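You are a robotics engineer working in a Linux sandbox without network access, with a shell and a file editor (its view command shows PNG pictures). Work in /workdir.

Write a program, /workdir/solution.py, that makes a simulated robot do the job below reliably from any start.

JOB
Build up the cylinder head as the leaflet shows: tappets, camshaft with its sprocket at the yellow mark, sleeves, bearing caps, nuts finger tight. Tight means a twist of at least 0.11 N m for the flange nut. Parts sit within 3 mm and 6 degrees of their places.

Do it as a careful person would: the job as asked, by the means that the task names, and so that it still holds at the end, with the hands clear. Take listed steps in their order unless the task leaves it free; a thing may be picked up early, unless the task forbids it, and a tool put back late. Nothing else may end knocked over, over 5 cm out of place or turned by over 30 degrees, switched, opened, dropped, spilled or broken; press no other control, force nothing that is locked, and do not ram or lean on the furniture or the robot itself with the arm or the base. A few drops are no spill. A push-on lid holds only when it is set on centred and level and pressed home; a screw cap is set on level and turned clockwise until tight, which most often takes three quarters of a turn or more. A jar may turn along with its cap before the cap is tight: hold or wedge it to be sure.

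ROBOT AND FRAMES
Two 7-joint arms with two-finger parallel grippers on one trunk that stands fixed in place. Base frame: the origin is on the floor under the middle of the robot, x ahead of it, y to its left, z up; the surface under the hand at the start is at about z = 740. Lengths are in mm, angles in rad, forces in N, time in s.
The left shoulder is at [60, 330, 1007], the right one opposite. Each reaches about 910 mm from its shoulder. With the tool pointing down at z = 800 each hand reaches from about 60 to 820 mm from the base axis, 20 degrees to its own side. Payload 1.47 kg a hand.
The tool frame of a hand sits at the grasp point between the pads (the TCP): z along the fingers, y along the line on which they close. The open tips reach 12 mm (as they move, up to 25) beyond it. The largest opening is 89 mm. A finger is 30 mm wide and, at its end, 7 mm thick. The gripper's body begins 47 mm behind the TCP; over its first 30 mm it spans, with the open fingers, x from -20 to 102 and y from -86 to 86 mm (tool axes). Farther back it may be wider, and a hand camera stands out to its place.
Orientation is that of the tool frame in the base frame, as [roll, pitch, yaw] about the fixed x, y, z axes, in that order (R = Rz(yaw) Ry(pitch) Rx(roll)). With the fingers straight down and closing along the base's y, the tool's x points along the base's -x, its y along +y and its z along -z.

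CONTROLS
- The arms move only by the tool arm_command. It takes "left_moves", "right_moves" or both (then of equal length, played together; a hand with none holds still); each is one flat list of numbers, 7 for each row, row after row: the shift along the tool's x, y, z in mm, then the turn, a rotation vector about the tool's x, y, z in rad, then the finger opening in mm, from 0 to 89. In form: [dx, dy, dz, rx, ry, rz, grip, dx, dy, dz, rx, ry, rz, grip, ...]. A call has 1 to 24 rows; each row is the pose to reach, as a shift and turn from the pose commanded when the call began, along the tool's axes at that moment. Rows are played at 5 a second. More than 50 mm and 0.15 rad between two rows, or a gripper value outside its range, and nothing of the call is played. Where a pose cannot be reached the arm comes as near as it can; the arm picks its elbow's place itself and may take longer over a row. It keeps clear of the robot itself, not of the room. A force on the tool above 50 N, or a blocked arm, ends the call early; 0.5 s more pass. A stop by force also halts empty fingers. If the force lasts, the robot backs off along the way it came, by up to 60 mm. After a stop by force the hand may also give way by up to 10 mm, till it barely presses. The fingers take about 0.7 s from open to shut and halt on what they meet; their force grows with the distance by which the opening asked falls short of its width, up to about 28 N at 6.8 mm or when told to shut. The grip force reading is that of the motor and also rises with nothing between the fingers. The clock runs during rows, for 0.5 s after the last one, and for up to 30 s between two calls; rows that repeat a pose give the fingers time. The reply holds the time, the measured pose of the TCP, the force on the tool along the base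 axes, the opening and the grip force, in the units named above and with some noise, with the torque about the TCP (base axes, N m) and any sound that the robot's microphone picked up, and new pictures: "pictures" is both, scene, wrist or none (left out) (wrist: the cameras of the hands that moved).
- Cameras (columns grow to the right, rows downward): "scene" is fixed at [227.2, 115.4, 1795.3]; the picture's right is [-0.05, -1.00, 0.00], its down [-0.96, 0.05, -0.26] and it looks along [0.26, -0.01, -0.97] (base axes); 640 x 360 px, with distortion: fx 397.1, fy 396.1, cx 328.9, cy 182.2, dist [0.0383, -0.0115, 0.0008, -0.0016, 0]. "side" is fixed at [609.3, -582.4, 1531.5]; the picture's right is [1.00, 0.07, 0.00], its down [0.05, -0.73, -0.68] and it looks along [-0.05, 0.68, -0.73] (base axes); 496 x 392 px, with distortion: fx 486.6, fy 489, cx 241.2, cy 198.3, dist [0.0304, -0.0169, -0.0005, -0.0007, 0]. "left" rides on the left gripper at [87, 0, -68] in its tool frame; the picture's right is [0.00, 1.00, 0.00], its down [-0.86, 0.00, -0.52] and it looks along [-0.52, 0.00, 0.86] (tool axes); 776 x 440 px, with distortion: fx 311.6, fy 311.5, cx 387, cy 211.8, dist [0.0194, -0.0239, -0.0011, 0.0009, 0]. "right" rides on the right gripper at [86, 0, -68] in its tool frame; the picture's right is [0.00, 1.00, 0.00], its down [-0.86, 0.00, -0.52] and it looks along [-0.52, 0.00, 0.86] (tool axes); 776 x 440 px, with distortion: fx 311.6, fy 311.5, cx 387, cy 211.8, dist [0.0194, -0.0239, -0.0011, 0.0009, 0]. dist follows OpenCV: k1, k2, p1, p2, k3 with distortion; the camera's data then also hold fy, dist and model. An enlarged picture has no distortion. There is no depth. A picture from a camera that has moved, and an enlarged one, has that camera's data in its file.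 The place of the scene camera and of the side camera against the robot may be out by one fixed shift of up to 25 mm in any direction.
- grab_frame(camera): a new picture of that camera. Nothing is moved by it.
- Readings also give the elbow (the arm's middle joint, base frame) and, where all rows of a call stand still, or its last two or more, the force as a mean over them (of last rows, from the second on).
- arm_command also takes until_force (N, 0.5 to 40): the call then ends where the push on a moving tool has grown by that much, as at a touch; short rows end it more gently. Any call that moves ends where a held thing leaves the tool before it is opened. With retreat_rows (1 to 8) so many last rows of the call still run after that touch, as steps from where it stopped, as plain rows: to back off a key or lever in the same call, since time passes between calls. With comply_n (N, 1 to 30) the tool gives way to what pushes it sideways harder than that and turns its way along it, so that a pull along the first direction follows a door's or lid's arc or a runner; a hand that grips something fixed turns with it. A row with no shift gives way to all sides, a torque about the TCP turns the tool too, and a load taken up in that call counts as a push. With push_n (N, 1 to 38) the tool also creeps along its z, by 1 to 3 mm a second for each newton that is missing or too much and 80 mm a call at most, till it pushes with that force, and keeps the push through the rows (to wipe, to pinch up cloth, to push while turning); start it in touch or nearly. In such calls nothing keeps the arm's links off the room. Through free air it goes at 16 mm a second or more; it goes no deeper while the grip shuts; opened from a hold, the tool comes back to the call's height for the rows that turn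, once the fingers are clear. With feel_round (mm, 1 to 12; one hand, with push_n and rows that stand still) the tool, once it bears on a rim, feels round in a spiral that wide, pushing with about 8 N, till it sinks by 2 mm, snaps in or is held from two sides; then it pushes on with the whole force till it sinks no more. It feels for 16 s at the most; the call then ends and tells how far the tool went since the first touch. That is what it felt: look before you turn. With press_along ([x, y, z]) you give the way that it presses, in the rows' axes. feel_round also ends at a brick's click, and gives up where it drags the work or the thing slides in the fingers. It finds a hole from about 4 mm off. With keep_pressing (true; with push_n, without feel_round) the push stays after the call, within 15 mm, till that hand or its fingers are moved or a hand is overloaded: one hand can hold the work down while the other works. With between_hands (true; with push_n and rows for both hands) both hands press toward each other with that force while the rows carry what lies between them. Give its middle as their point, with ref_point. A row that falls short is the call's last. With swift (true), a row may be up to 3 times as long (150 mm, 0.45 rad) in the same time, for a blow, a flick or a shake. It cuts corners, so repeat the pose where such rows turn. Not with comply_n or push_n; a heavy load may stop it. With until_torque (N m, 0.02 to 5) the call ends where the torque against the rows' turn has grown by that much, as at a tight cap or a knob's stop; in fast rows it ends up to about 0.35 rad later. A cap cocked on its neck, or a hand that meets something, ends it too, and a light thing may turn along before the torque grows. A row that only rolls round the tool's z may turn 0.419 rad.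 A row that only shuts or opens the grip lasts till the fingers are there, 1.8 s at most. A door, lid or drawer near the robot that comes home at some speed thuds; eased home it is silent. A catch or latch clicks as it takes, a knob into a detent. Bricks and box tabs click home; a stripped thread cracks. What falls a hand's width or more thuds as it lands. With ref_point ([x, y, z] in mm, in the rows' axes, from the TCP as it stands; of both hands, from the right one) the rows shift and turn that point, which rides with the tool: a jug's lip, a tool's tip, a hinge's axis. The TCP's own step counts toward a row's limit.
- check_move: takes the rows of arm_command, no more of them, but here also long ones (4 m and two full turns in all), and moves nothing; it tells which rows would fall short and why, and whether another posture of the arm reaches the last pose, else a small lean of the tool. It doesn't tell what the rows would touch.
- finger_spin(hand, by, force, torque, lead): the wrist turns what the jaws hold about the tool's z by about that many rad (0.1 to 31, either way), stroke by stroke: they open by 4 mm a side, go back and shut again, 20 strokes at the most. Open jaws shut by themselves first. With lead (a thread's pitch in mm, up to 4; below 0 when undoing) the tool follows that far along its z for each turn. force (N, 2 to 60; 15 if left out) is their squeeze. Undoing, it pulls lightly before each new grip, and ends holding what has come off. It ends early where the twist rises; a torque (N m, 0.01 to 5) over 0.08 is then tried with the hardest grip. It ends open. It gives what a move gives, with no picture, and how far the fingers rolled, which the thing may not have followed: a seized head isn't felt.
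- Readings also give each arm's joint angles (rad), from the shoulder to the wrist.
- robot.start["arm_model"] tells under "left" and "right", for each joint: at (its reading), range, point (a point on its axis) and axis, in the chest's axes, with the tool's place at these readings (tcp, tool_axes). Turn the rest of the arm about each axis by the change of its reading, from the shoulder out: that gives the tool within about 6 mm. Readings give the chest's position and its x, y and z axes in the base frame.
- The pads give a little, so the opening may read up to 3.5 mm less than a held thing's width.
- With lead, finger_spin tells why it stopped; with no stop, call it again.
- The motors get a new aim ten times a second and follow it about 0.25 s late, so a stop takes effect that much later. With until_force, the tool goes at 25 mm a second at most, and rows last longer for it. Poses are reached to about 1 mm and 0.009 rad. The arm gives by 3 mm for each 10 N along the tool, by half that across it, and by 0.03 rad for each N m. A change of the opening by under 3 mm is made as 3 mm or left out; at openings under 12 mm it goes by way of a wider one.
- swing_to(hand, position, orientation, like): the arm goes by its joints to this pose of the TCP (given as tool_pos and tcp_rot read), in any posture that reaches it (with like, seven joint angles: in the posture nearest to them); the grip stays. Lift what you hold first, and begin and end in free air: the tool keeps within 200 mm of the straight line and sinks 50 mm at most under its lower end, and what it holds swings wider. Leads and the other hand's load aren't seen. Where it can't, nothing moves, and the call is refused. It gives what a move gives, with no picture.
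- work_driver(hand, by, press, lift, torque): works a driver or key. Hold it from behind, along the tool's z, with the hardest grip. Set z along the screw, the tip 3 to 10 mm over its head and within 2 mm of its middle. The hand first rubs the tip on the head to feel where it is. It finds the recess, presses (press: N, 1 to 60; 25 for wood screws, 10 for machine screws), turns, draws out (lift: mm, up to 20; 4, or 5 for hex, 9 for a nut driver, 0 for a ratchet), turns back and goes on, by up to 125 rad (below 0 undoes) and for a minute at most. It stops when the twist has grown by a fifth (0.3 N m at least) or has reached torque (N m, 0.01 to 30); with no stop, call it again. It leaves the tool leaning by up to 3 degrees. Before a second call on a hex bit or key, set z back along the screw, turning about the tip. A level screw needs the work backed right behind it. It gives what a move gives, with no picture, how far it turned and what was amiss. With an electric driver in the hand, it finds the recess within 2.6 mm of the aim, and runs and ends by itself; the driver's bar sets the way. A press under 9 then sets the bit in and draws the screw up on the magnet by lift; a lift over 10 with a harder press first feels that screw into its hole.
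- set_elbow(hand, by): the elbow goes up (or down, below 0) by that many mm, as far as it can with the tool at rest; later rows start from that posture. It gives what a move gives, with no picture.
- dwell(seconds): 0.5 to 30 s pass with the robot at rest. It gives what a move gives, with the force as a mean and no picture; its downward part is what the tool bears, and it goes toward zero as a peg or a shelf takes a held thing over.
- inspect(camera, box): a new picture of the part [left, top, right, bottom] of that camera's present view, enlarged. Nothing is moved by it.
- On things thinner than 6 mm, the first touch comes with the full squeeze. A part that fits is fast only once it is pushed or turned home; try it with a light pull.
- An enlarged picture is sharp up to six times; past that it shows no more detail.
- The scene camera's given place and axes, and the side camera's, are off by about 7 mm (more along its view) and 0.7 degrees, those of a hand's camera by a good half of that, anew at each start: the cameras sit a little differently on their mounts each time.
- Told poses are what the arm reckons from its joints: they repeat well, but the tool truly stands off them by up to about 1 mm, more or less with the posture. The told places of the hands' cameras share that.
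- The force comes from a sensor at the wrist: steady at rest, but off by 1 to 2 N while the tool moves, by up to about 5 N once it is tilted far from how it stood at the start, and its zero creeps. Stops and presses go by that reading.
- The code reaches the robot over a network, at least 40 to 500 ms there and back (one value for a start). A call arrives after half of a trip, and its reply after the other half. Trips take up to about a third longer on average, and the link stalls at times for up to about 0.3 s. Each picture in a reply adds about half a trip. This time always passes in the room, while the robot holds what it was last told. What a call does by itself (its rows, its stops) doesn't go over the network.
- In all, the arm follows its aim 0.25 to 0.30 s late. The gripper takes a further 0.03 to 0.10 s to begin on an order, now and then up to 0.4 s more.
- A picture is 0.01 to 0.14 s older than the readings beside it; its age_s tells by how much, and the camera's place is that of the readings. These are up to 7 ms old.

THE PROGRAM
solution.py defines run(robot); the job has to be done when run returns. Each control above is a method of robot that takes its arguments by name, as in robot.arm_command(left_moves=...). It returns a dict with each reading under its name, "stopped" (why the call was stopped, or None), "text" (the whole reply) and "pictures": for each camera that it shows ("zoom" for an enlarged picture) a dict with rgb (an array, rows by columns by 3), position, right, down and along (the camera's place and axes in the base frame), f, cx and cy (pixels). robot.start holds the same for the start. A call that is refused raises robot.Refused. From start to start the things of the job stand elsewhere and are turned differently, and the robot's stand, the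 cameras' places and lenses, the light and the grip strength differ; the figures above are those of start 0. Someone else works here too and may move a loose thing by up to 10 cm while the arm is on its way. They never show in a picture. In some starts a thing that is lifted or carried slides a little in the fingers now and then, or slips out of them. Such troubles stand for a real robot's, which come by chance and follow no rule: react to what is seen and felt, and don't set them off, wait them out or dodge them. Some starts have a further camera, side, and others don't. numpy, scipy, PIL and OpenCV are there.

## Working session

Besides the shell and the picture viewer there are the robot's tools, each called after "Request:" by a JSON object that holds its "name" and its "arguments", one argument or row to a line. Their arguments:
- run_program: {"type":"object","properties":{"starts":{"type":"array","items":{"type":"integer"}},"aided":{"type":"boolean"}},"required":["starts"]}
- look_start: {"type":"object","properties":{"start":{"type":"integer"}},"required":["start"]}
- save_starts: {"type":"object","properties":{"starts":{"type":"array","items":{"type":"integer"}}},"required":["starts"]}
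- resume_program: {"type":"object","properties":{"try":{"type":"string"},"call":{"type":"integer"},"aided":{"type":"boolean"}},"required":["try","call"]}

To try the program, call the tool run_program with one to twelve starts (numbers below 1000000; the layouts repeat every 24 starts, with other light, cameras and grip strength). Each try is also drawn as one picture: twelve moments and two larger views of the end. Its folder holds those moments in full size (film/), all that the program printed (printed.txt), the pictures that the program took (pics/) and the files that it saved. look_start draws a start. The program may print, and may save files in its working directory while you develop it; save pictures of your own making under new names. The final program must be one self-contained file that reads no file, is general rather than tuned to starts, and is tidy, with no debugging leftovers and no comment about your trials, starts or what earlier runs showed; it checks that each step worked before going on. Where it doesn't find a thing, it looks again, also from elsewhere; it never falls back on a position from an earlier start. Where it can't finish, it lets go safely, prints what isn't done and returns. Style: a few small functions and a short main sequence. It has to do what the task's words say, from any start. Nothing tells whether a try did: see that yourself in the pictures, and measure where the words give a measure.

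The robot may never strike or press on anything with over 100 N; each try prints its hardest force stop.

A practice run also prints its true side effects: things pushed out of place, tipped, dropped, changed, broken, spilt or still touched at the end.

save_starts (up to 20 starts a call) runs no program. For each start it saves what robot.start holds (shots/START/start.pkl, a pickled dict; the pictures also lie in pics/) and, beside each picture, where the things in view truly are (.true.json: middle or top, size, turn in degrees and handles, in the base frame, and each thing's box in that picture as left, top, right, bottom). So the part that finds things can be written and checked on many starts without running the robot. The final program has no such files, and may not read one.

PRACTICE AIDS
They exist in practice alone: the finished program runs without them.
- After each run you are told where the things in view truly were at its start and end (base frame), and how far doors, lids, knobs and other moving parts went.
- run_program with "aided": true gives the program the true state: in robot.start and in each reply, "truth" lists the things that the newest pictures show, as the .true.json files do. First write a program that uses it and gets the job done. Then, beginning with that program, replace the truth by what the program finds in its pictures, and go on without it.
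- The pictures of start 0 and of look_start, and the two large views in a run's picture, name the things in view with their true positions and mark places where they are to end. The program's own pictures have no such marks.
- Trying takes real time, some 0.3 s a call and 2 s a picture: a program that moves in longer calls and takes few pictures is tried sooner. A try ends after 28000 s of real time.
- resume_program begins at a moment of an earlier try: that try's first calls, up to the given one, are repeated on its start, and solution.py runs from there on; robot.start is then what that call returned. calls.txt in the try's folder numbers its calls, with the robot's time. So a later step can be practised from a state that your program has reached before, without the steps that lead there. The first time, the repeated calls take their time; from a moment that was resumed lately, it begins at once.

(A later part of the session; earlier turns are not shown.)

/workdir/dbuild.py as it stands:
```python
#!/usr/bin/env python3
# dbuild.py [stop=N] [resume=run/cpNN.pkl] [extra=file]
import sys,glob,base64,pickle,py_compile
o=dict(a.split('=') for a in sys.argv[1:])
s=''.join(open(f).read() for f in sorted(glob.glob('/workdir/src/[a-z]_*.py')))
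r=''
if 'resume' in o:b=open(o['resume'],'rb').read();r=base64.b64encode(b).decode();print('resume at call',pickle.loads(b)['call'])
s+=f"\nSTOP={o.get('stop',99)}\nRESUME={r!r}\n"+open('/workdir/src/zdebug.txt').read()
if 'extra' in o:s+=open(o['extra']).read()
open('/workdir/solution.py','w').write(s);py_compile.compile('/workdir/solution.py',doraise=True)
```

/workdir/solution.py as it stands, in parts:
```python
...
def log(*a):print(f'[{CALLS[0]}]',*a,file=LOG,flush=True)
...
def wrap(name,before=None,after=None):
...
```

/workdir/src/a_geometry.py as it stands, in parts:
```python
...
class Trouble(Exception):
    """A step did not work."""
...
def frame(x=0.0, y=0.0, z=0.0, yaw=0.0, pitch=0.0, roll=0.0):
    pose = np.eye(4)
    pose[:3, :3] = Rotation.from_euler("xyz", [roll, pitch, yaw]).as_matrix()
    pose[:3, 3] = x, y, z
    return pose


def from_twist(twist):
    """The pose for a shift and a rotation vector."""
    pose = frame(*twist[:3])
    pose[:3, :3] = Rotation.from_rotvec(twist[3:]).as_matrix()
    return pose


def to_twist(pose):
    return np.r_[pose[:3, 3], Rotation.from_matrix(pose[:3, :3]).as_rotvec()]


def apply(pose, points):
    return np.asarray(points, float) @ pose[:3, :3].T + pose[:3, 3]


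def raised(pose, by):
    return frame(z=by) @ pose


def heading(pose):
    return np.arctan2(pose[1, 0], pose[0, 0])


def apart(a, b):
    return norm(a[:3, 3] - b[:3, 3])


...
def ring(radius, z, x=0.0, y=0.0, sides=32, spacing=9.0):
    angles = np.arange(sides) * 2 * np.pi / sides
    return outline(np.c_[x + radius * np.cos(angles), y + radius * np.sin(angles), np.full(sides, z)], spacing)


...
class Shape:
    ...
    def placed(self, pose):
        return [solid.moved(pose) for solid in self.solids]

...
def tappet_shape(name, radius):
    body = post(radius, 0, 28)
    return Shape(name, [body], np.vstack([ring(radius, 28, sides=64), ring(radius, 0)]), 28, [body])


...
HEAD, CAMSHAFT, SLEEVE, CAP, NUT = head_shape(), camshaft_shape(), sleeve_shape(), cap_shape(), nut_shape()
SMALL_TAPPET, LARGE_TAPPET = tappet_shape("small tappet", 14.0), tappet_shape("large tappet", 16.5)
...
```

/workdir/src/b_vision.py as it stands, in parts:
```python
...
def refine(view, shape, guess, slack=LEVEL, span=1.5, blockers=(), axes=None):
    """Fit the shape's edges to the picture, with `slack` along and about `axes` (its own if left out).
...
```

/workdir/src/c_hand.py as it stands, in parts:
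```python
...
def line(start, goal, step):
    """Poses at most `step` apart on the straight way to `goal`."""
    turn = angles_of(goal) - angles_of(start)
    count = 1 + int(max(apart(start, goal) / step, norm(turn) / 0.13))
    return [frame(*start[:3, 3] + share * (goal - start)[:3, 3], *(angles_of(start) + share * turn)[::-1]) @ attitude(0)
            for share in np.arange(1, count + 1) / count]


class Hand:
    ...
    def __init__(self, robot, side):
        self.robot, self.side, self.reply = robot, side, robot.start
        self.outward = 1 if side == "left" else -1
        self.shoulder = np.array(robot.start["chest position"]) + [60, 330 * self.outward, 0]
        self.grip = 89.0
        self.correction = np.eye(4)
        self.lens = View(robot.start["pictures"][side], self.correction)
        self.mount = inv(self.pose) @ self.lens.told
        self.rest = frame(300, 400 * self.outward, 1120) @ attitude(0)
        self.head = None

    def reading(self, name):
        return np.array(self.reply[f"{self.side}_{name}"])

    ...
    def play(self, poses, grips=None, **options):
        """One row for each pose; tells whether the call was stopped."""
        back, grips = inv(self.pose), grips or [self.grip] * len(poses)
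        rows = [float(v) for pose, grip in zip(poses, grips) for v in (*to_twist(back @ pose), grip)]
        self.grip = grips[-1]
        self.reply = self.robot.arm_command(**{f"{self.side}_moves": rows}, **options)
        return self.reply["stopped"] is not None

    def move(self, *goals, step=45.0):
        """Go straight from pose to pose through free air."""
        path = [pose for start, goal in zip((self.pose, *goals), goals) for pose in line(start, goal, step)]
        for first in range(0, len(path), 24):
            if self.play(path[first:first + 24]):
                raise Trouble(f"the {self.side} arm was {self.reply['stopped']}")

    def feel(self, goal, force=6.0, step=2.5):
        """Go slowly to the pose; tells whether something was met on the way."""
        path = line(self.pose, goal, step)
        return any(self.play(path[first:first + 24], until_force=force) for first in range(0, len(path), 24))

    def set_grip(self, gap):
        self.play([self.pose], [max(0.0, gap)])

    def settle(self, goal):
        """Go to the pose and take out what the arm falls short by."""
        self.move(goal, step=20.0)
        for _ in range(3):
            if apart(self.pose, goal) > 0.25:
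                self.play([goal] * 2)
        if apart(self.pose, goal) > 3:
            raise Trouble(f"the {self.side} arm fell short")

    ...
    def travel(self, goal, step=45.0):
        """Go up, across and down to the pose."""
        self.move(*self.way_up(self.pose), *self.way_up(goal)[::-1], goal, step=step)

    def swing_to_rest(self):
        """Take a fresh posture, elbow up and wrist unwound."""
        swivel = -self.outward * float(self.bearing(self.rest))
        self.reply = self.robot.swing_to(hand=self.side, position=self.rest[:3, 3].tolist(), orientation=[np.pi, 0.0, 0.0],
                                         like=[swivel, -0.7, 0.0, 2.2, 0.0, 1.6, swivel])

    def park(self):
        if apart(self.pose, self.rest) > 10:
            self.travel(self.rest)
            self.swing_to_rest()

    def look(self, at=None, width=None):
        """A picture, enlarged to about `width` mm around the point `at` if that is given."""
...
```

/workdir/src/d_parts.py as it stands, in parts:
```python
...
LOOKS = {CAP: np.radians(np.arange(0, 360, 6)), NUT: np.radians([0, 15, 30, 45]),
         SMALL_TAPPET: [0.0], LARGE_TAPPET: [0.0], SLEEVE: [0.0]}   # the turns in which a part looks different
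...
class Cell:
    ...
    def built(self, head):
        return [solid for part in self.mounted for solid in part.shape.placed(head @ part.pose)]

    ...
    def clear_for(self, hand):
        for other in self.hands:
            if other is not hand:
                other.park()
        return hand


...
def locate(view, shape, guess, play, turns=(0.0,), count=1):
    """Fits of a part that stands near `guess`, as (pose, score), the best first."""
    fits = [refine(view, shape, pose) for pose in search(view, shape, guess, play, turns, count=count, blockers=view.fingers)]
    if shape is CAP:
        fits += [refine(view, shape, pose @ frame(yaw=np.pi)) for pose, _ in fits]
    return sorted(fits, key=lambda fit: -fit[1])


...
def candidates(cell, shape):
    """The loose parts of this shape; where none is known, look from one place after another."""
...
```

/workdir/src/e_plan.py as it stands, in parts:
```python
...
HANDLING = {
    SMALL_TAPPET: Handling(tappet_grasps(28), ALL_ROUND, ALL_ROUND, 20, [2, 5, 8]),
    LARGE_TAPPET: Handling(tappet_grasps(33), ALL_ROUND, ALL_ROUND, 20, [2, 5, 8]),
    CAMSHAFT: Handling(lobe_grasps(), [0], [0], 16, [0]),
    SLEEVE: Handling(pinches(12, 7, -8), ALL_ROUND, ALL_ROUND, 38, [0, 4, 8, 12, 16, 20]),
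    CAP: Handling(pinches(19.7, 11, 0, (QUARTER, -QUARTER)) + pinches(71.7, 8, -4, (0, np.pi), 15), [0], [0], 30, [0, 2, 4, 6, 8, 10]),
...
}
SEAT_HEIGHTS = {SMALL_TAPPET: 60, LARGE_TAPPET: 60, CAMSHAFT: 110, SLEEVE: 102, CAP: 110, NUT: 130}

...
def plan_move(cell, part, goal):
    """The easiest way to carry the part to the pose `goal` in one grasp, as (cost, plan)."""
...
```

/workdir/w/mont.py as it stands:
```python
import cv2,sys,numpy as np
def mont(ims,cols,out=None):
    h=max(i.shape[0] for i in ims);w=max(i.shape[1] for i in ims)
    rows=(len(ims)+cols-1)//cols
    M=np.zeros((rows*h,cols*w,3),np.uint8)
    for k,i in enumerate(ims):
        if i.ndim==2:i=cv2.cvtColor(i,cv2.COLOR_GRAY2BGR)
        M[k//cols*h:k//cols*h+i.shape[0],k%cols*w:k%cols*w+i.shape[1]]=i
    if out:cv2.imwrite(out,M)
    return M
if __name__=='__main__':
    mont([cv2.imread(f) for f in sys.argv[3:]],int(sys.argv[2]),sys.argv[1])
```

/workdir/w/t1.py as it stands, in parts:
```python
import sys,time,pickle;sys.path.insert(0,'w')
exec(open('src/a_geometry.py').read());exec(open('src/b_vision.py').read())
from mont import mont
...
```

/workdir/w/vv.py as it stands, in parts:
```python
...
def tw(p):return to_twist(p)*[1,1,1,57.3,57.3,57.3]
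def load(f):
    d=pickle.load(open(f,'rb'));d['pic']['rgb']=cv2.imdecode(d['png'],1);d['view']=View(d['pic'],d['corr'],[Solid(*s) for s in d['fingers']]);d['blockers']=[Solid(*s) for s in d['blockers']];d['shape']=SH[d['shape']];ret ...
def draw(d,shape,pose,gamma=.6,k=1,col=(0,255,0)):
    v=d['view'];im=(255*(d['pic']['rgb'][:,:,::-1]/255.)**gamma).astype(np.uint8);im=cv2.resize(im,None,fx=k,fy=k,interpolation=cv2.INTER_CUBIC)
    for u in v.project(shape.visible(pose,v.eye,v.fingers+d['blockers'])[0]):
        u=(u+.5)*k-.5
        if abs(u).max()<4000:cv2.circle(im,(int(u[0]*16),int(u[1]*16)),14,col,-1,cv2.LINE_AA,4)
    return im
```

```bash
cd /workdir && ls start0/pics runs runs/010_start0 | head -100; cat runs/010_start0/log.txt | cut -c1-220 | tail -40
```

```text
runs:
003_start0
004_start0
005_start14
006_start14
007_start20
007_start22
008_start0
008_start1
008_start10
008_start2
008_start3
008_start4
008_start5
008_start6
008_start7
008_start8
008_start9
009_start1
009_start12
009_start17
009_start5
010_start0
011_start0
012_start0

runs/010_start0:
calls.txt
cp00.pkl
film
film.png
log.txt
pics
printed.txt
solution.py
v0054_pick.jpg
v0054_pick.pkl
v0063_see_held.jpg
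v0063_see_held.pkl
v0064_see_head.jpg
v0064_see_head.pkl
v0071_see_held.jpg
v0071_see_held.pkl
v0072_see_head.jpg
v0072_see_head.pkl
v0079_see_held.jpg
v0079_see_held.pkl
v0080_see_head.jpg
v0080_see_head.pkl

start0/pics:
000_left.json
000_left.png
000_right.json
000_right.png
000_scene.json
000_scene.png
000_side.json
000_side.png
[63]   fit see_held small tappet d [ 0.01 -0.   -0.01  0.04 -0.    0.  ] score 0.61
[64]   fit see_head head d [ 0.17 -0.17  0.3  -0.01 -0.01 -0.02] score 0.86
[66]   play settle l 2 err [ 0.81 -0.28  0.25] z 866.1 F [-0.4  0.2 -0.8] T [-0.03 -0.07  0.01] gap 28.1  
[67]   play settle l 2 err [-0.29 -0.08 -0.05] z 865.8 F [-0.4  0.2 -0.6] T [-0.04 -0.06  0.01] gap 28.1  
[68]   play settle l 2 err [-0.49 -0.08  0.55] z 866.4 F [-0.5  0.2 -0.8] T [-0.03 -0.07  0.  ] gap 28.1  
[69]   play <genexpr> l 8 err [-0.39  0.02  7.75] z 855.6 F [-1.1  0.4 -0.3] T [-0.04 -0.03  0.  ] gap 28.1 stopped in row 8 (left hand): the force on the tool changed by as much as was asked; the commanded pose now lies
[71]   fit see_held small tappet d [ 0.43  0.13 -0.58 -0.01  0.08 -0.  ] score 0.65
[71]   fit see_held small tappet d [ 0.01  0.   -0.01  0.    0.    0.  ] score 0.60
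[72]   fit see_head head d [ 0.21 -0.16  0.49 -0.01 -0.01 -0.02] score 0.91
[74]   play settle l 2 err [-0.6   0.35 -0.94] z 864.5 F [-0.3  0.  -0.7] T [-0.02 -0.05 -0.01] gap 28.1  
[75]   play settle l 2 err [ 0.2   0.15 -0.04] z 865.4 F [-0.2  0.1 -0.8] T [-0.02 -0.03  0.01] gap 28.1  
[76]   play settle l 2 err [0.1  0.25 0.36] z 865.8 F [-0.3 -0.2 -0.7] T [ 0.02 -0.04  0.01] gap 28.1  
[77]   play <genexpr> l 8 err [-0.4  -0.05  7.86] z 855.3 F [-1.7  0.  -0.8] T [ 0.   -0.07  0.01] gap 28.1 stopped in row 7 (left hand): the force on the tool changed by as much as was asked; the commanded pose now lies
[79]   fit see_held small tappet d [-0.17 -0.06 -0.43  0.05  0.06  0.  ] score 0.57
[79]   fit see_held small tappet d [ 0.03 -0.   -0.02  0.04  0.01  0.  ] score 0.59
[80]   fit see_head head d [ 0.26 -0.12  0.34 -0.01 -0.01 -0.03] score 0.91
[82]   play settle l 2 err [ 0.47  0.31 -0.64] z 864.2 F [-0.4  0.2 -0.8] T [-0.04 -0.06  0.01] gap 28.1  
[83]   play settle l 2 err [-0.43 -0.69  0.06] z 864.9 F [-0.1  0.1 -0.7] T [-0.02 -0.01  0.01] gap 28.1  
[84]   play settle l 2 err [-0.13  0.31 -0.04] z 864.8 F [-0.5 -0.3 -0.8] T [ 0.03 -0.07  0.  ] gap 28.1  
[85]   play <genexpr> l 8 err [-0.43  0.31  8.36] z 855.2 F [-1.  -0.1 -0.3] T [ 0.02 -0.07  0.02] gap 28.1 stopped in row 7 (left hand): the force on the tool changed by as much as was asked; the commanded pose now lies
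[86] TROUBLE in insert the small tappet does not go onto its seat
[86] Traceback (most recent call last):
  File "solution.py", line 1085, in run
    else:_run(robot)
         ~~~~^^^^^^^
  File "solution.py", line 991, in run
    mount(cell, seat)
    ~~~~~^^^^^^^^^^^^
  File "solution.py", line 1044, in g
    try:r=f(*a,**k)
          ~^^^^^^^^
  File "solution.py", line 961, in mount
    head = insert(cell, plan)
  File "solution.py", line 1044, in g
    try:r=f(*a,**k)
          ~^^^^^^^^
  File "solution.py", line 934, in insert
    raise Trouble(f"the {shape.name} does not go onto its seat")
<run_path>.Trouble: the small tappet does not go onto its seat
```

View /workdir/start0/pics/000_side.png

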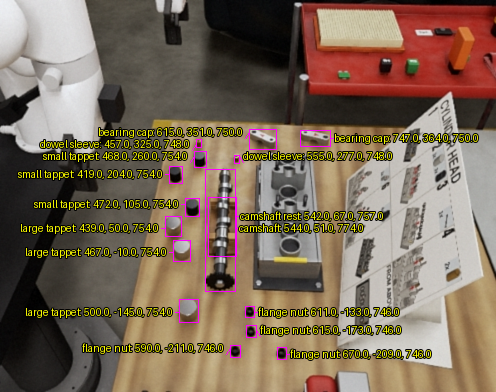

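```bash
cd /workdir && cat runs/011_start0/log.txt | cut -c1-420 | tail -30; echo; cat runs/012_start0/log.txt | cut -c1-420 | tail -40; ls w | head -80
```

```text
[89] row (0, 0, -10) [599.1 248.9 939.5] [ 3.14 -0.1   0.  ] [-0.11  0.21  0.28  1.9  -0.09  0.94  0.22]
[90] row (0, 0, 10) [599.9 249.  929.8] [ 3.14 -0.1   0.  ] [-0.11  0.22  0.28  1.91 -0.09  0.92  0.22]
[90] time_s: 121.4
left_tool_pos: [599.9, 249.0, 929.8]
left_tcp_rot: [3.138, -0.1, 0.003]
left_wrist_force: [-0.4, 0.1, -0.2]
left_torque: [-0.02, -0.07, -0.01]
left_finger_gap: 88.8
left_finger_force: 0.2
left_joint angles: [-0.106, 0.223, 0.279, 1.909, -0.093, 0.922, 0.22]
left_elbow: [175.0, 327.9, 1282.0]
right_tool_pos: [644.2, -149.8, 977.8]
right_tcp_rot: [-3.136, -0.541, -0.005]
right_wrist_force: [0.2, 0.2, -0.3]
right_torque: [-0.04, 0.0, -0.02]
right_finger_gap: 88.8
right_finger_force: 0.1
right_joint angles: [-1.812, -0.314, 2.089, 2.018, 0.197, 0.456, 0.222]
right_elbow: [131.8, -229.0, 1277.9]
left joints allow a turn about the tool's z of: [3.84, -2.793]
chest position: [0.0, -0.0, 1006.9]
chest axes: [[1.0, 0.0, 0.0], [0.0, 1.0, 0.0], [0.0, 0.0, 1.0]]
[92] left hand would fall short: row 3, 4, 5, 6, 7, 8, 9, 10, 11, 12, 13, 14, 15, 16, 17, 18, 19, 20, 21, 22, 23 (row 3: the arm is stretched; short by 5.0 mm and 0.0 rad; no clear posture reaches the last pose from here)
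[92] [(1, 3), (2, -3), (3, -10), (4, -17), (5, -24), (6, -31), (7, -38), (8, -45), (9, -52), (10, -58), (11, -65), (12, -72), (13, -79), (14, -86), (15, -93), (16, -100), (17, -107), (18, -114), (19, -121), (20, -128), (21, -135), (22, -142), (23, -149)]
[94] left hand would fall short: row 17, 18, 19, 20, 21, 22, 23 (row 17: the arm is stretched; short by 5.0 mm and 0.0 rad; no clear posture reaches the last pose from here)
[94] [(1, 45), (2, 46), (3, 48), (4, 50), (5, 52), (6, 54), (7, 56), (8, 53), (9, 46), (10, 39), (11, 32), (12, 25), (13, 18), (14, 11), (15, 4), (16, -2), (17, -9), (18, -16), (19, -23), (20, -30), (21, -37), (22, -44), (23, -51)]
[95] 8 [ 0.39 -0.26 -0.27 -0.31 -0.23 -0.16] [ 0.1   1.01  0.24  0.77 -0.23  0.98  0.08]
[96] 4 [-0.44 -0.37  0.58  0.3   0.4   0.05] [ 0.11  1.02  0.23  0.75 -0.24  0.98  0.08]
[97] 0 [ 0.41  0.16 -0.37 -0.31  0.   -0.16] [ 0.12  1.09  0.24  0.63 -0.23  1.04  0.07]
[98] -3 [ 0.08 -0.26  0.47  0.18 -0.11  0.05] [ 0.14  1.16  0.23  0.5  -0.23  1.1   0.06]

[51] row (0, 0, 2.5) 8 [674.4 209.1 855.6] [-0.21  0.52 -0.17] F [-0.7  0.1 -0.5] [-0.02 -0.04  0.  ]
[51] time_s: 116.6
left_tool_pos: [674.4, 209.1, 855.6]
left_tcp_rot: [3.138, -0.009, 0.03]
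left_wrist_force: [-0.7, 0.1, -0.5]
left_torque: [-0.02, -0.04, 0.0]
left_finger_gap: 28.1
left_finger_force: 27.7
left_joint angles: [-0.012, 0.646, 0.271, 1.485, -0.188, 1.026, 0.333]
left_elbow: [277.0, 318.1, 1211.0]
right_tool_pos: [300.0, -400.2, 1119.3]
right_tcp_rot: [-3.141, -0.003, 0.0]
right_wrist_force: [-0.2, 0.1, 0.0]
right_torque: [-0.02, -0.02, 0.01]
right_finger_gap: 88.8
right_finger_force: 0.1
right_joint angles: [-0.283, -0.747, -0.002, 2.227, 0.0, 1.658, -0.284]
right_elbow: [-94.0, -285.0, 1258.0]
left joints allow a turn about the tool's z of: [3.665, -2.967]
chest position: [0.0, -0.0, 1006.9]
chest axes: [[1.0, 0.0, 0.0], [0.0, 1.0, 0.0], [0.0, 0.0, 1.0]]
stopped in row 7 (left hand): the force on the tool changed by as much as was asked; the commanded pose now lies on the row'
[52] row (0, 0, 1.2) 1 [674.4 209.1 855.7] [-0.2   0.63 -0.17] F [-1.6  0.1  1.7] [ 0.01 -0.04  0.  ]
[53] row (0, 0, 1.2) 1 [674.1 209.1 855.4] [-0.2   0.63 -0.17] F [-2.5  0.4  3.4] [ 0.   -0.04  0.  ]
[54] row (0, 0, 1.2) 1 [673.5 209.5 851.2] [-0.21  0.52 -0.17] F [-0.7 -0.4 -0.3] [ 0.05 -0.08 -0.02]
[55] row (0, 0, 1.2) 1 [674.  209.4 850.7] [-0.21  0.29 -0.17] F [-0.5 -0.1 -0.5] [-0.02 -0.03  0.  ]
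[56] row (0, 0, 1.2) 1 [673.8 209.4 849.4] [-0.21  0.29 -0.17] F [-0.4  0.  -0.8] [-0.01 -0.03 -0.01]
[57] row (0, 0, 1.2) 1 [673.8 209.4 848.4] [-0.21  0.29 -0.17] F [-0.3 -0.3 -0.7] [ 0.03 -0.01  0.  ]
[58] row (0, 0, 1.2) 1 [674.1 208.8 847. ] [-0.09  0.4  -0.29] F [-0.6  0.5 -0.3] [ 0.05 -0.05  0.01]
[59] row (0, 0, 1.2) 1 [674.  208.9 845.7] [-0.09  0.4  -0.17] F [-0.6 -0.1 -0.5] [ 0.05 -0.07  0.01]
[60] row (0, 0, 1.2) 1 [673.9 209.1 844.5] [-0.21  0.29 -0.17] F [-0.4 -0.1 -0.6] [ 0.03 -0.05  0.  ]
[61] row (0, 0, 1.2) 1 [673.8 209.1 844.2] [-0.21  0.4  -0.17] F [-0.4 -0.3 -0.6] [ 0.03 -0.06  0.  ]
[62] row (0, 0, 1.2) 1 [673.7 208.9 842.9] [-0.21  0.29 -0.17] F [-0.4  0.  -0.7] [-0.02 -0.05  0.01]
[63] row (0, 0, 1.2) 1 [674.  208.9 842.6] [-0.09  0.29 -0.17] F [-1.   0.1  1.5] [ 0.   -0.01  0.02]
[64] row (0, 0, 1.2) 1 [674.  208.8 842.6] [-0.09  0.29 -0.17] F [-1.7  0.1  3.6] [0.05 0.03 0.01]
[65] row (0, 0, 1.2) 1 [674.  208.8 842.6] [ 0.03  0.29 -0.17] F [-2.4  0.4  5. ] [0.07 0.07 0.01]
[66] row (0,) 1 [673.9 208.9 842.5] [-0.09  0.29 -0.17] F [-0.4 -0.2 -0.1] [ 0.02 -0.06  0.  ]
[67] row (0, 0, -10) 4 [673.9 209.1 878.9] [-0.21  0.29 -0.17] F [-0.4  0.1 -0.1] [-0.01 -0.04  0.  ]
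a.png
b.png
bahead.py
headpos.py
kin.py
layouts.py
lib0.py
m2.py
m3.py
m4.py
meas.py
mont.py
o1.txt
o2.txt
plan1.py
t1.py
t2.py
t3.py
t4.py
t5.py
t6.py
t7.py
vv.py
x1.py
x2.py
```

```bash
cd /workdir && grep -n -A3 "stopped in row" runs/012_start0/log.txt | head -20; grep -h "stopped in row" runs/010_start0/log.txt | head -1; cat w/x2.py; cat w/plan1.py w/layouts.py w/vv.py; cat runs/010_start0/calls.txt | tail -22 | cut -c1-250
```

```text
22:stopped in row 7 (left hand): the force on the tool changed by as much as was asked; the commanded pose now lies on the row'
23-[52] row (0, 0, 1.2) 1 [674.4 209.1 855.7] [-0.2   0.63 -0.17] F [-1.6  0.1  1.7] [ 0.01 -0.04  0.  ]
24-[53] row (0, 0, 1.2) 1 [674.1 209.1 855.4] [-0.2   0.63 -0.17] F [-2.5  0.4  3.4] [ 0.   -0.04  0.  ]
25-[54] row (0, 0, 1.2) 1 [673.5 209.5 851.2] [-0.21  0.52 -0.17] F [-0.7 -0.4 -0.3] [ 0.05 -0.08 -0.02]
[69]   play <genexpr> l 8 err [-0.39  0.02  7.75] z 855.6 F [-1.1  0.4 -0.3] T [-0.04 -0.03  0.  ] gap 28.1 stopped in row 8 (left hand): the force on the tool changed by as much as was asked; the commanded pose now lies on the row's line, as far along as the tool got 
def experiment(cell):
    r=ROBOT[0];h=cell.hands[0]
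    def row(*d,n=1,g=19,**o):
        h.reply=r.arm_command(left_moves=[float(v) for k in range(1,n+1) for v in[*(np.array(d)*k),*[0]*(6-len(d)),g]],**o);log('row',d,n,h.reading('tool_pos'),tw(attitude(.027)@h.pose)[3:],'F',h.reading('wrist_force'),h.reading('torque'))
    row(0,0,2.5,n=8,until_force=6);log(h.reply['text'][:900])
    for i in range(14):row(0,0,1.2)
    row(0,g=35);row(0,0,-10,n=4,g=35);r.inspect(camera='left',box=[250,120,520,273])
import sys,time,pickle,glob;sys.path.insert(0,'w')
for f in sorted(glob.glob('src/[a-z]_*.py')):exec(open(f).read())
import layouts
np.set_printoptions(precision=1,suppress=True,linewidth=170)
NAME={'small tappet':SMALL_TAPPET,'large tappet':LARGE_TAPPET,'dowel sleeve':SLEEVE,'bearing cap':CAP,'flange nut':NUT,'camshaft':CAMSHAFT}
class R:pass
def make(s):
    r=R();r.start=pickle.load(open(f'shots/{s}/start.pkl','rb'));c=Cell(r)
    for t in layouts.things(s):
        if t['name'] in NAME:
            p=frame(*t['centre'][:2],BENCH,np.radians(t['yaw']))
            if t['name']=='camshaft':p=p@frame(-15.5,0,34);c.rest=[x.moved(p) for x in CAMSHAFT_REST];yaw=t['yaw']
            if t['name']=='flange nut':p=p@frame(yaw=np.pi/6)
            c.loose.append(Part(NAME[t['name']],p))
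    c.head=frame(*layouts.HC[s],BENCH,np.radians(-90+(yaw+90)*.6));return c
def seats():
    S=[(SMALL_TAPPET if r<15 else LARGE_TAPPET,x,0) for x,r in BORES.items()]+[(CAMSHAFT,0,0)]+[(SLEEVE,x,-26) for x in TOWERS]+[(CAP,x,0) for x in TOWERS]+[(NUT,x,y) for x in TOWERS for y in(-26,26)]
    return [Part(sh,frame(x,y,SEAT_HEIGHTS[sh])) for sh,x,y in S]
if __name__=='__main__':
  for s in map(int,sys.argv[1:]):
    c=make(s);row=[];t=time.time()
    for seat in seats():
        for p in sorted([p for p in c.loose if p.shape is seat.shape],key=lambda p:apart(p.pose,c.head@seat.pose)):
            cost,pl=plan_move(c,p,c.head@seat.pose)
            if pl:break
        if pl is None:row.append(seat.shape.name[:3]+':NONE');c.loose.remove([p for p in c.loose if p.shape is seat.shape][0])
        else:
            a,b=[np.degrees(angles_of(x@pl.grasp.pose)) for x in(pl.start,pl.goal)];c.loose.remove(pl.part)
            row.append(f"{seat.shape.name[:2]}:{pl.hand.side[0]}{max(abs(a[:2])):.0f}/{a[2]:.0f}>{b[2]:.0f}d{pl.drop}c{cost:.0f}")
        c.mounted.append(seat)
    print(s,' '.join(row),'t%.0f'%(time.time()-t),flush=True)
import json,glob,numpy as np
HC={0:(676,90),1:(682,-4),2:(689,-60),3:(619,-18),4:(705,2),5:(696,-36),6:(686,-31),7:(642,-86),8:(675,-99),9:(704,80),10:(669,-3),11:(680,29),12:(734,-41),13:(741,3),14:(551,-88),15:(719,82),16:(692,-75),17:(591,-99),18:(671,-70),19:(652,-123),20:(484,-69),21:(743,18),22:(766,-20),23:(668,-94)}
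def things(s):
    out={}
    for f in sorted(glob.glob(f'shots/{s}/pics/*.true.json')):
        for t in json.load(open(f))['things']:
            out[(t['name'],tuple(t.get('centre',t.get('top',()))))]=t
    return list(out.values())
if __name__=='__main__':
    for s in range(24):
        T=things(s);row={}
        for t in T:
            c=t.get('centre')
            if c is None:continue
            row.setdefault(t['name'],[]).append((int(c[0]-HC[s][0]),int(c[1]-HC[s][1]))+((int(t['yaw']),) if t['name'] in('camshaft','bearing cap') else ()))
        print(s,HC[s],' '.join(k[0]+k.split()[-1][:2]+':'+''.join(str(x).replace(' ','') for x in v) for k,v in sorted(row.items()) if k in('small tappet','large tappet','camshaft','bearing cap','dowel sleeve','flange nut')))
    print(set(t['name'] for s in range(24) for t in things(s)))
import sys,time,pickle,glob;sys.path.insert(0,'w')
for f in sorted(glob.glob('src/[a-z]_*.py')):exec(open(f).read())
from mont import mont
np.set_printoptions(precision=2,suppress=True,linewidth=170)
SH={s.name:s for s in(SMALL_TAPPET,LARGE_TAPPET,SLEEVE,CAP,NUT,CAMSHAFT,HEAD)}
def tw(p):return to_twist(p)*[1,1,1,57.3,57.3,57.3]
def load(f):
    d=pickle.load(open(f,'rb'));d['pic']['rgb']=cv2.imdecode(d['png'],1);d['view']=View(d['pic'],d['corr'],[Solid(*s) for s in d['fingers']]);d['blockers']=[Solid(*s) for s in d['blockers']];d['shape']=SH[d['shape']];return d
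def draw(d,shape,pose,gamma=.6,k=1,col=(0,255,0)):
    v=d['view'];im=(255*(d['pic']['rgb'][:,:,::-1]/255.)**gamma).astype(np.uint8);im=cv2.resize(im,None,fx=k,fy=k,interpolation=cv2.INTER_CUBIC)
    for u in v.project(shape.visible(pose,v.eye,v.fingers+d['blockers'])[0]):
        u=(u+.5)*k-.5
        if abs(u).max()<4000:cv2.circle(im,(int(u[0]*16),int(u[1]*16)),14,col,-1,cv2.LINE_AA,4)
    return im
65 111.3 s arm_command
66 112.4 s arm_command
67 113.5 s arm_command
68 114.5 s arm_command
69 116.6 s arm_command
70 117.9 s arm_command
71 117.9 s inspect
72 118.2 s inspect
73 119.1 s arm_command
74 120.2 s arm_command
75 121.3 s arm_command
76 122.3 s arm_command
77 124.4 s arm_command
78 125.7 s arm_command
79 125.8 s inspect
80 126.0 s inspect
81 126.9 s arm_command
82 128.0 s arm_command
83 129.0 s arm_command
84 130.1 s arm_command
85 132.1 s arm_command
86 134.2 s arm_command
```

```bash
cd /workdir && python3 - <<'E'
import re
def sub(f,a,b):
    s=open(f).read();assert s.count(a)==1,(f,a,s.count(a));open(f,'w').write(s.replace(a,b))
sub('src/a_geometry.py','np.vstack([ring(radius, 28, sides=64), ring(radius, 0)])','np.vstack([ring(radius - 0.2, 27.6, sides=64), ring(radius, 0.3)])')
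f='src/c_hand.py'
sub(f,"        self.grip = 89.0\n","        self.aim, self.grip = self.pose, 89.0   # what the arm and the fingers were last told\n")
sub(f,'''        back, grips = inv(self.pose), grips or [self.grip] * len(poses)
        rows = [float(v) for pose, grip in zip(poses, grips) for v in (*to_twist(back @ pose), grip)]
        self.grip = grips[-1]
        self.reply = self.robot.arm_command(**{f"{self.side}_moves": rows}, **options)
        return self.reply["stopped"] is not None
''','''        back, grips = inv(self.aim), grips or [self.grip] * len(poses)
        rows = [float(v) for pose, grip in zip(poses, grips) for v in (*to_twist(back @ pose), grip)]
        self.reply = self.robot.arm_command(**{f"{self.side}_moves": rows}, **options)
        stopped, lag = self.reply["stopped"] is not None, to_twist(inv(poses[-1]) @ self.pose)
        self.aim = self.pose if stopped or norm(lag[:3]) > 1.5 else poses[-1] @ from_twist(0.35 * lag)
        self.grip = grips[-1]
        return stopped
''')
sub(f,"zip((self.pose, *goals), goals)","zip((self.aim, *goals), goals)")
sub(f,"path = line(self.pose, goal, step)\n","path = line(self.aim, goal, step)\n")
sub(f,"self.play([self.pose], [max(0.0, gap)])","self.play([self.aim], [max(0.0, gap)])")
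sub(f,'''        for _ in range(3):
            if apart(self.pose, goal) > 0.25:
                self.play([goal] * 2)
''','''        if apart(self.pose, goal) > 0.9:
            self.play([goal] * 2)
''')
sub(f,'''like=[swivel, -0.7, 0.0, 2.2, 0.0, 1.6, swivel])
''','''like=[swivel, -0.7, 0.0, 2.2, 0.0, 1.6, swivel])
        self.aim = self.pose
''')
sub('src/e_plan.py','SMALL_TAPPET: 60, LARGE_TAPPET: 60','SMALL_TAPPET: 61, LARGE_TAPPET: 61')
E
cat > src/f_work.py <<'E'

# ---------------------------------------------------------------- picking and placing

PINCHED = np.array([2, 1, 0.1, 0.005, 0.03, 0.01])    # how far a part can be from where the fingers took it, in tool axes
SLID = np.array([6, 1, 6, 0.005, 0.15, 0.01])         # the same once it has slid between the pads
ON_BENCH = np.array([2, 2, 1, 0.001, 0.001, 0.004])   # how far the head can be from where an arm reckons it
SEATED = np.array([0.7, 0.7, 5, 0.02, 0.02, 0.02])


def look_at(hand, shape, pose):
    size = norm(np.ptp(shape.edges[:, :3], axis=0))
    return hand.look(apply(pose, [0, 0, shape.face / 2]), min(250, 40 + 1.5 * size))


def pick(cell, plan):
    """Look at the part from just above, take it and lift it. Gives its pose in the tool's frame."""
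    hand, part, grasp = plan.hand, plan.part, plan.grasp
    hand.grip = grasp.width + 11
    hand.travel(raised(plan.start @ grasp.pose, 40))
    view = look_at(hand, part.shape, plan.start)
    pose, score = (locate(view, part.shape, plan.start, 8) + [(plan.start, 0.0)])[0]
    if len(LOOKS.get(part.shape, ())) == 1:
        pose = frame(*pose[:3, 3], heading(plan.start))
    cell.loose.remove(part)
    if score < 0.45 or abs(heading(inv(plan.start) @ pose)) > 0.3:
        raise Trouble(f"the {part.shape.name} is no longer where it was")
    hand.settle(raised(pose @ grasp.pose, 25))
    if hand.feel(pose @ grasp.pose):
        raise Trouble(f"the fingers met something above the {part.shape.name}")
    hand.set_grip(grasp.width - 9)
    if not holds(plan):
        raise Trouble(f"the fingers missed the {part.shape.name}")
    held = inv(hand.pose) @ pose
    hand.move(raised(hand.aim, 20), step=7.0)
    return held


def holds(plan):
    return -4 < plan.hand.gap - plan.grasp.width < 1.5


def see_held(plan, held):
    """The part's pose in the tool's frame, as the camera sees it."""
    hand, shape = plan.hand, plan.part.shape
    view, pads = look_at(hand, shape, hand.pose @ held), hand.pose @ frame(z=20)
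    still, still_score = refine(view, shape, hand.pose @ held, PINCHED, 1.5, axes=pads)
    slid, slid_score = refine(view, shape, refine(view, shape, hand.pose @ held, SLID, 4.0, axes=pads)[0], SLID, 1.0, axes=pads)
    pose, score = (slid, slid_score) if slid_score > still_score + 0.1 and apart(slid, still) > 1.5 else (still, still_score)
    if score < 0.4 or not holds(plan):
        raise Trouble(f"the {shape.name} is not in the fingers as it was taken")
    return inv(hand.pose) @ pose


def see_head(cell, hand, point, blockers):
    """The head's pose as seen around this point, which takes out the arm's and the camera's own errors."""
    view = hand.look(point, 220)
    pose, score = refine(view, HEAD, hand.head, ON_BENCH, 2.0, cell.built(hand.head) + blockers)
    return pose if score > 0.4 else hand.head


def insert(cell, plan, held):
    """Line the part up over its seat and lower it until it may be let go."""
    hand, shape = plan.hand, plan.part.shape
    seat, entry = inv(cell.head) @ plan.goal, HANDLING[shape].entry
    hand.travel(raised(hand.head @ seat, entry + 10) @ inv(held), 30.0)
    for _ in range(3):
        held = see_held(plan, held)
        head = see_head(cell, hand, apply(plan.goal, [0, 0, entry]), shape.placed(hand.pose @ held))
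        home = head @ seat @ inv(held)
        hand.settle(raised(home, entry + 3))
        if not hand.feel(raised(home, plan.drop), 14.0) or hand.pose[2, 3] < home[2, 3] + plan.drop + 1.5:
            return head
        hand.move(raised(home, entry + 10), step=7.0)
    raise Trouble(f"the {shape.name} does not go onto its seat")


def let_go(plan):
    plan.hand.set_grip(plan.grasp.width + 7)
    plan.hand.move(raised(plan.hand.aim, 45), step=10.0)


def see_seated(cell, hand, head, seat):
    """How far the part stands above its seat; infinite if it is not there."""
    view = look_at(hand, seat.shape, head @ seat.pose)
    blockers = [solid for solid in HEAD.placed(head)] + cell.built(head)
    fits = [refine(view, seat.shape, raised(head @ seat.pose, by), SEATED, 1.5, blockers) for by in (0, 4, 8, 14)]
    pose, score = max(fits, key=lambda fit: fit[1])
    return (pose - head @ seat.pose)[2, 3] if score > 0.4 else np.inf


def mount(cell, seat):
    goal = cell.head @ seat.pose
    for part in sorted(candidates(cell, seat.shape), key=lambda part: apart(part.pose, goal)):
        cost, plan = plan_move(cell, part, goal)
        if plan:
            break
    else:
        raise Trouble("no plan")
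    cell.clear_for(plan.hand).park()
    head = insert(cell, plan, pick(cell, plan))
    let_go(plan)
    see_seated(cell, plan.hand, head, seat)
    cell.mounted.append(seat)
E
python3 - <<'E'
f='/workdir/src/zdebug.txt';s=open(f).read()
s=s.replace("wrap('insert',None,lambda r,c,p:","wrap('insert',None,lambda r,c,p,*a:").replace("self.reply['stopped'] or ''","(self.reply['stopped'] or '')[:75]")
open(f,'w').write(s)
E
./dbuild.py stop=7 resume=runs/010_start0/cp00.pkl
```

```text
resume at call 50
```

Request:
{"name": "resume_program", "arguments": {
  "try": "010_start0",
  "call": 50,
  "aided": true
}}

```text
start 0: the program ran to its end; ended at 123 s after 25 calls; force stops 0; side effects: tappet0 is still touched; picture: runs/013_start0/film.png
truly, at the start (base frame, mm): small tappet middle [468.0, 260.0, 754.0], turned 34.0 degrees; large tappet middle [439.0, 50.0, 754.0], turned 5.0 degrees; large tappet middle [467.0, -10.0, 754.0], turned -71.0 degrees; small tappet middle [419.0, 204.0, 754.0], turned -128.0 degrees; small tappet middle [472.0, 105.0, 754.0], turned -176.0 degrees; large tappet middle [500.0, -145.0, 754.0], turned -95.0 degrees; camshaft middle [544.0, 51.0, 774.0], turned -87.0 degrees; dowel sleeve middle [457.0, 325.0, 748.0], turned -48.0 degrees; bearing cap middle [615.0, 351.0, 750.0], turned -121.0 degrees; dowel sleeve middle [555.0, 277.0, 748.0], turned 46.0 degrees; bearing cap middle [747.0, 364.0, 750.0], turned 74.0 degrees; flange nut middle [615.0, -173.0, 746.0], turned 3.0 degrees; flange nut middle [611.0, -133.0, 746.0], turned -50.0 degrees; flange nut middle [670.0, -209.0, 746.0], turned -29.0 degrees; flange nut middle [590.0, -211.0, 746.0], turned 65.0 degrees; camshaft rest middle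 [542.0, 67.0, 757.0], turned -87.0 degrees
truly, at the end (base frame, mm): small tappet middle [675.0, 209.0, 845.0], turned 45.0 degrees; large tappet middle [439.0, 50.0, 754.0], turned 5.0 degrees; large tappet middle [467.0, -10.0, 754.0], turned -71.0 degrees; small tappet middle [419.0, 204.0, 754.0], turned -128.0 degrees; small tappet middle [472.0, 105.0, 754.0], turned -176.0 degrees; large tappet middle [500.0, -145.0, 754.0], turned -95.0 degrees; camshaft middle [544.0, 51.0, 774.0], turned -87.0 degrees; dowel sleeve middle [457.0, 325.0, 748.0], turned -48.0 degrees; bearing cap middle [615.0, 351.0, 750.0], turned -121.0 degrees; dowel sleeve middle [555.0, 277.0, 748.0], turned 46.0 degrees; bearing cap middle [747.0, 364.0, 750.0], turned 74.0 degrees; flange nut middle [615.0, -173.0, 746.0], turned 3.0 degrees; flange nut middle [611.0, -133.0, 746.0], turned -50.0 degrees; flange nut middle [670.0, -209.0, 746.0], turned -29.0 degrees; flange nut middle [590.0, -211.0, 746.0], turned 65.0 degrees; camshaft rest middle [542.0, 67.0, 757.0], turned -87.0 degrees
TROUBLE 75 insert the small tappet does not go onto its seat
real 72 s
```

```bash
cd /workdir && cut -c1-240 runs/013_start0/log.txt | head -50; ls runs/013_start0
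```

```text
[52] PICK small tappet left at [467.5  260.61] [ -0.   0. -10.] -> [-119.    0.] [-0.  0.  2.] drop 5 comfort 30 82 t 14
[54]   fit pick small tappet d [-0.14  0.18  0.    0.    0.    4.98] score 0.75
[56]   play settle l 2 err [-0.01 -0.02  0.53] z 807.3 F [-0.4 -0.4 -0.1] T [ 0.06 -0.06  0.  ] gap 38.9  
[57]   play <genexpr> l 11 err [-0.01  0.58  0.13] z 781.9 F [-0.2  0.2 -0.5] T [-0.04 -0.03  0.  ] gap 38.9  
[58]   play set_grip l 1 err [-0.11  0.38 -0.72] z 781.1 F [ 0.   0.1 -0.6] T [-0.04  0.    0.01] gap 27.6  
[61]   fit see_held small tappet d [-0.4  -1.04  0.01  0.03 -0.98  0.  ] score 0.77
[61]   fit see_held small tappet d [-0.46 -1.04  0.06  0.03 -1.04  0.  ] score 0.78
[61]   fit see_held small tappet d [-0.   -0.06 -0.   -0.07  0.01 -0.01] score 0.74
[62]   fit see_head head d [ 0.26 -0.05  0.16 -0.01 -0.01 -0.  ] score 0.87
[64]   play <genexpr> l 8 err [-0.27  0.43  7.19] z 854.3 F [-0.7  0.3 -0.5] T [-0.03 -0.02  0.01] gap 27.6 stopped in row 8 (left hand): the force on the tool changed by as much as w 
[66]   fit see_held small tappet d [-0.35 -0.21 -0.02 -0.06 -0.1  -0.  ] score 0.71
[66]   fit see_held small tappet d [-0.17 -0.23 -0.19 -0.08 -0.05 -0.01] score 0.71
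[66]   fit see_held small tappet d [ 0.01 -0.02 -0.01 -0.09 -0.   -0.01] score 0.70
[67]   fit see_head head d [ 0.17 -0.13  0.32 -0.01 -0.01 -0.03] score 0.91
[69]   play <genexpr> l 8 err [ 0.03 -0.24  8.25] z 855.5 F [-1.2  0.5 -0.1] T [0.   0.01 0.  ] gap 27.6 stopped in row 8 (left hand): the force on the tool changed by as much as w 
[71]   fit see_held small tappet d [-0.01  0.4  -0.03 -0.06 -0.04 -0.01] score 0.71
[71]   fit see_held small tappet d [ 0.38  0.42 -0.39 -0.09  0.11 -0.01] score 0.73
[71]   fit see_held small tappet d [-0.04  0.01  0.03 -0.04 -0.   -0.  ] score 0.71
[72]   fit see_head head d [ 0.28 -0.23  0.32 -0.01 -0.01 -0.03] score 0.91
[74]   play <genexpr> l 8 err [-0.26  0.09  7.98] z 855.2 F [-1.1  0.2  0.1] T [-0.01 -0.02 -0.01] gap 27.6 stopped in row 8 (left hand): the force on the tool changed by as much as w 
[75] TROUBLE in insert the small tappet does not go onto its seat
[75] Traceback (most recent call last):
  File "solution.py", line 1091, in run
    for seat in seats()[len(cell.mounted):]:mount(cell,seat)
                                            ~~~~~^^^^^^^^^^^
  File "solution.py", line 1051, in g
    try:r=f(*a,**k)
          ~^^^^^^^^
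  File "solution.py", line 968, in mount
    head = insert(cell, plan, pick(cell, plan))
  File "solution.py", line 1051, in g
    try:r=f(*a,**k)
          ~^^^^^^^^
  File "solution.py", line 942, in insert
    raise Trouble(f"the {shape.name} does not go onto its seat")
<run_path>.Trouble: the small tappet does not go onto its seat

calls.txt
film
film.png
log.txt
pics
printed.txt
solution.py
v0054_pick.jpg
v0054_pick.pkl
v0061_see_held.jpg
v0061_see_held.pkl
v0062_see_head.jpg
v0062_see_head.pkl
v0066_see_held.jpg
v0066_see_held.pkl
v0067_see_head.jpg
v0067_see_head.pkl
v0071_see_held.jpg
v0071_see_held.pkl
v0072_see_head.jpg
v0072_see_head.pkl
```

```bash
cd /workdir && cat > w/t8.py <<'E'
exec(open('w/vv.py').read())
ims=[]
for f in sorted(glob.glob('runs/013_start0/v*see_held.pkl')):
    d=load(f);tool=d['axes']@frame(z=-20)
    print(f,tw(inv(tool)@d['view'].told),'held',tw(inv(tool)@d['pose'])[:3],'in cam',(inv(d['view'].told)@d['pose'])[:3,3],d['pic'].keys(),d['pic'].get('age_s'))
    ims.append(draw(d,d['shape'],d['pose']))
for f in sorted(glob.glob('runs/013_start0/v*see_head.pkl')):
    d=load(f);print(f,apply(d['pose'],[-119,0,76]))
ims.append(draw(d,HEAD,d['pose']))
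cv2.imwrite('w/a.png',np.vstack([np.hstack(ims[:2]),np.hstack(ims[2:4])]))
E
python3 w/t8.py
```

```text
runs/013_start0/v0061_see_held.pkl [ 86.22  -0.06 -67.   -24.33 -24.59  87.61] held [-0.72 -0.5  41.16] in cam [ -0.03  18.33 137.55] dict_keys(['position', 'right', 'down', 'along', 'f', 'cx', 'cy', 'age_s', 'rgb']) 0.024
runs/013_start0/v0066_see_held.pkl [ 86.13  -0.24 -67.38 -24.33 -24.53  87.7 ] held [-0.82 -0.66 40.9 ] in cam [ -0.02  18.38 137.65] dict_keys(['position', 'right', 'down', 'along', 'f', 'cx', 'cy', 'age_s', 'rgb']) 0.05
runs/013_start0/v0071_see_held.pkl [ 86.25  -0.02 -67.55 -24.37 -24.45  87.65] held [-0.65 -0.18 40.73] in cam [  0.    18.38 137.62] dict_keys(['position', 'right', 'down', 'along', 'f', 'cx', 'cy', 'age_s', 'rgb']) 0.043
runs/013_start0/v0062_see_head.pkl [673.39 209.34 816.  ]
runs/013_start0/v0067_see_head.pkl [673.37 209.44 816.16]
runs/013_start0/v0072_see_head.pkl [673.27 209.33 816.15]
```

View /workdir/w/a.png

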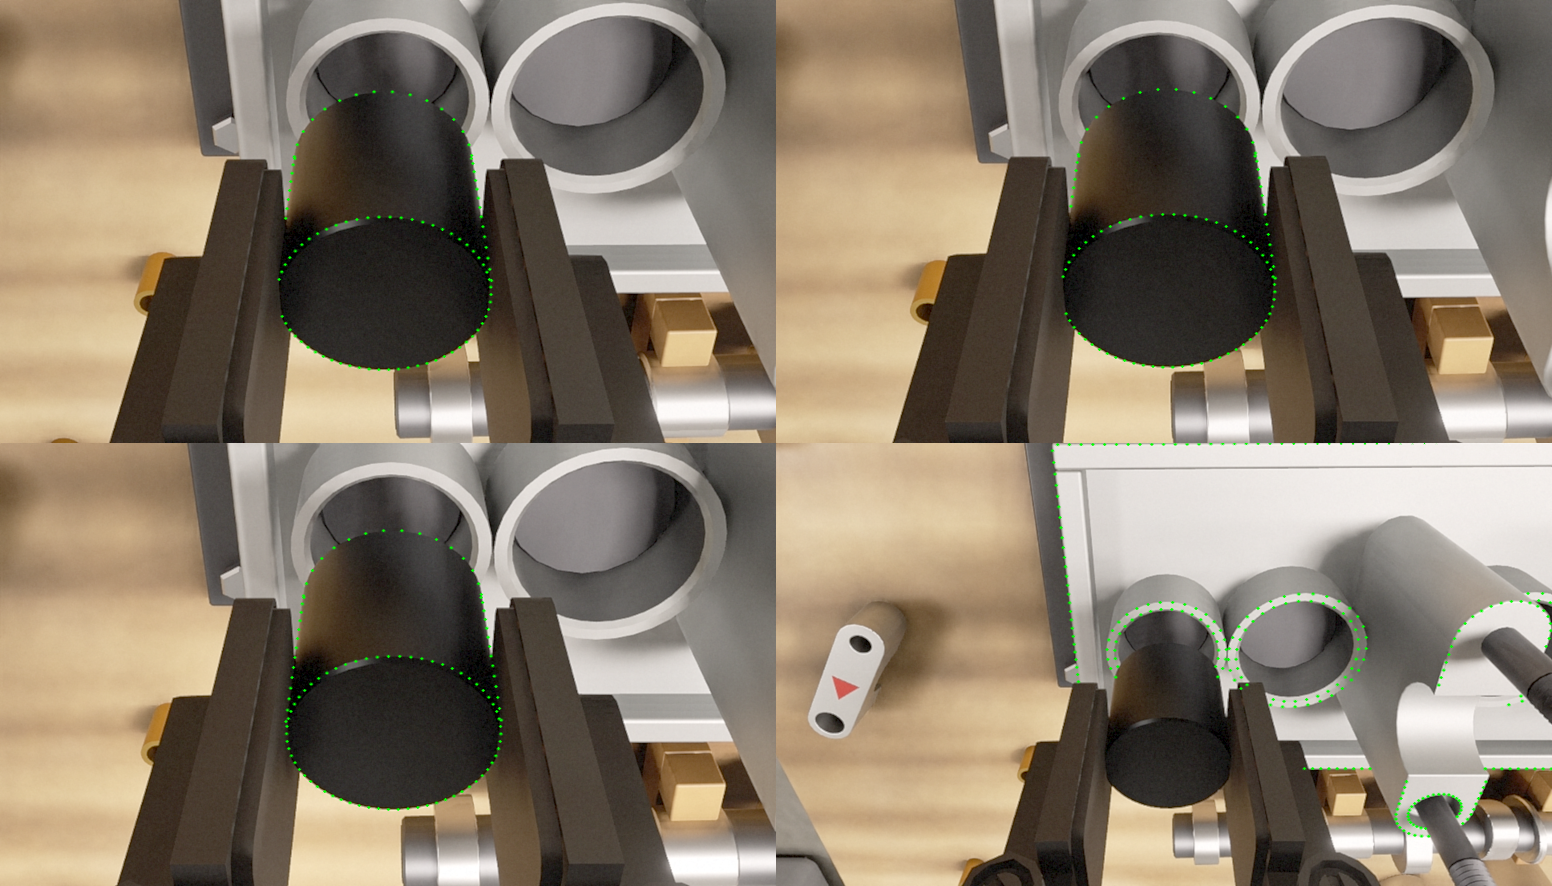

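```bash
cd /workdir && cat > w/x3.py <<'E'
def experiment(cell):
    r=ROBOT[0];h=cell.hands[0];h.grip=19.
    def show(tag):log(tag,h.reading('tool_pos'),'F',h.reading('wrist_force'),h.reading('torque'),'t',h.reply['time_s'],'|',h.reply['stopped'],'|',' '.join(l for l in h.reply['text'].split('\n') if not l.startswith(('left_','right_','chest','time_s','left joints'))))
    top=h.pose;show('start')
    p=r.inspect(camera='left',box=[250,120,520,273]);log(list(p.keys()))
    for dx,dy,o in [(0,0,dict(push_n=8)),(0,0,dict(push_n=8,press_along=[0,0,1])),(0.7,0,dict(push_n=10)),(-.7,0,dict(push_n=10)),(0,0.7,dict(push_n=10)),(0,0,dict(push_n=10,feel_round=3,press_along=[0,0,1])),(2,1,dict(push_n=10,feel_round=3,press_along=[0,0,1])),(-2,-1,dict(push_n=10,feel_round=4,press_along=[0,0,1]))]:
        h.move(frame(dx,dy,0)@top,step=7);h.play([h.aim]);show('above')
        try:h.play([h.aim]*(2 if 'feel_round' in o else 10),**o)
        except r.Refused as e:log('refused',e);continue
        show(str((dx,dy,o)))
        h.aim=h.pose;h.move(raised(h.pose,top[2,3]+5-h.pose[2,3]),step=7)
E
./dbuild.py resume=runs/010_start0/cp00.pkl extra=w/x3.py
```

```text
resume at call 50
```

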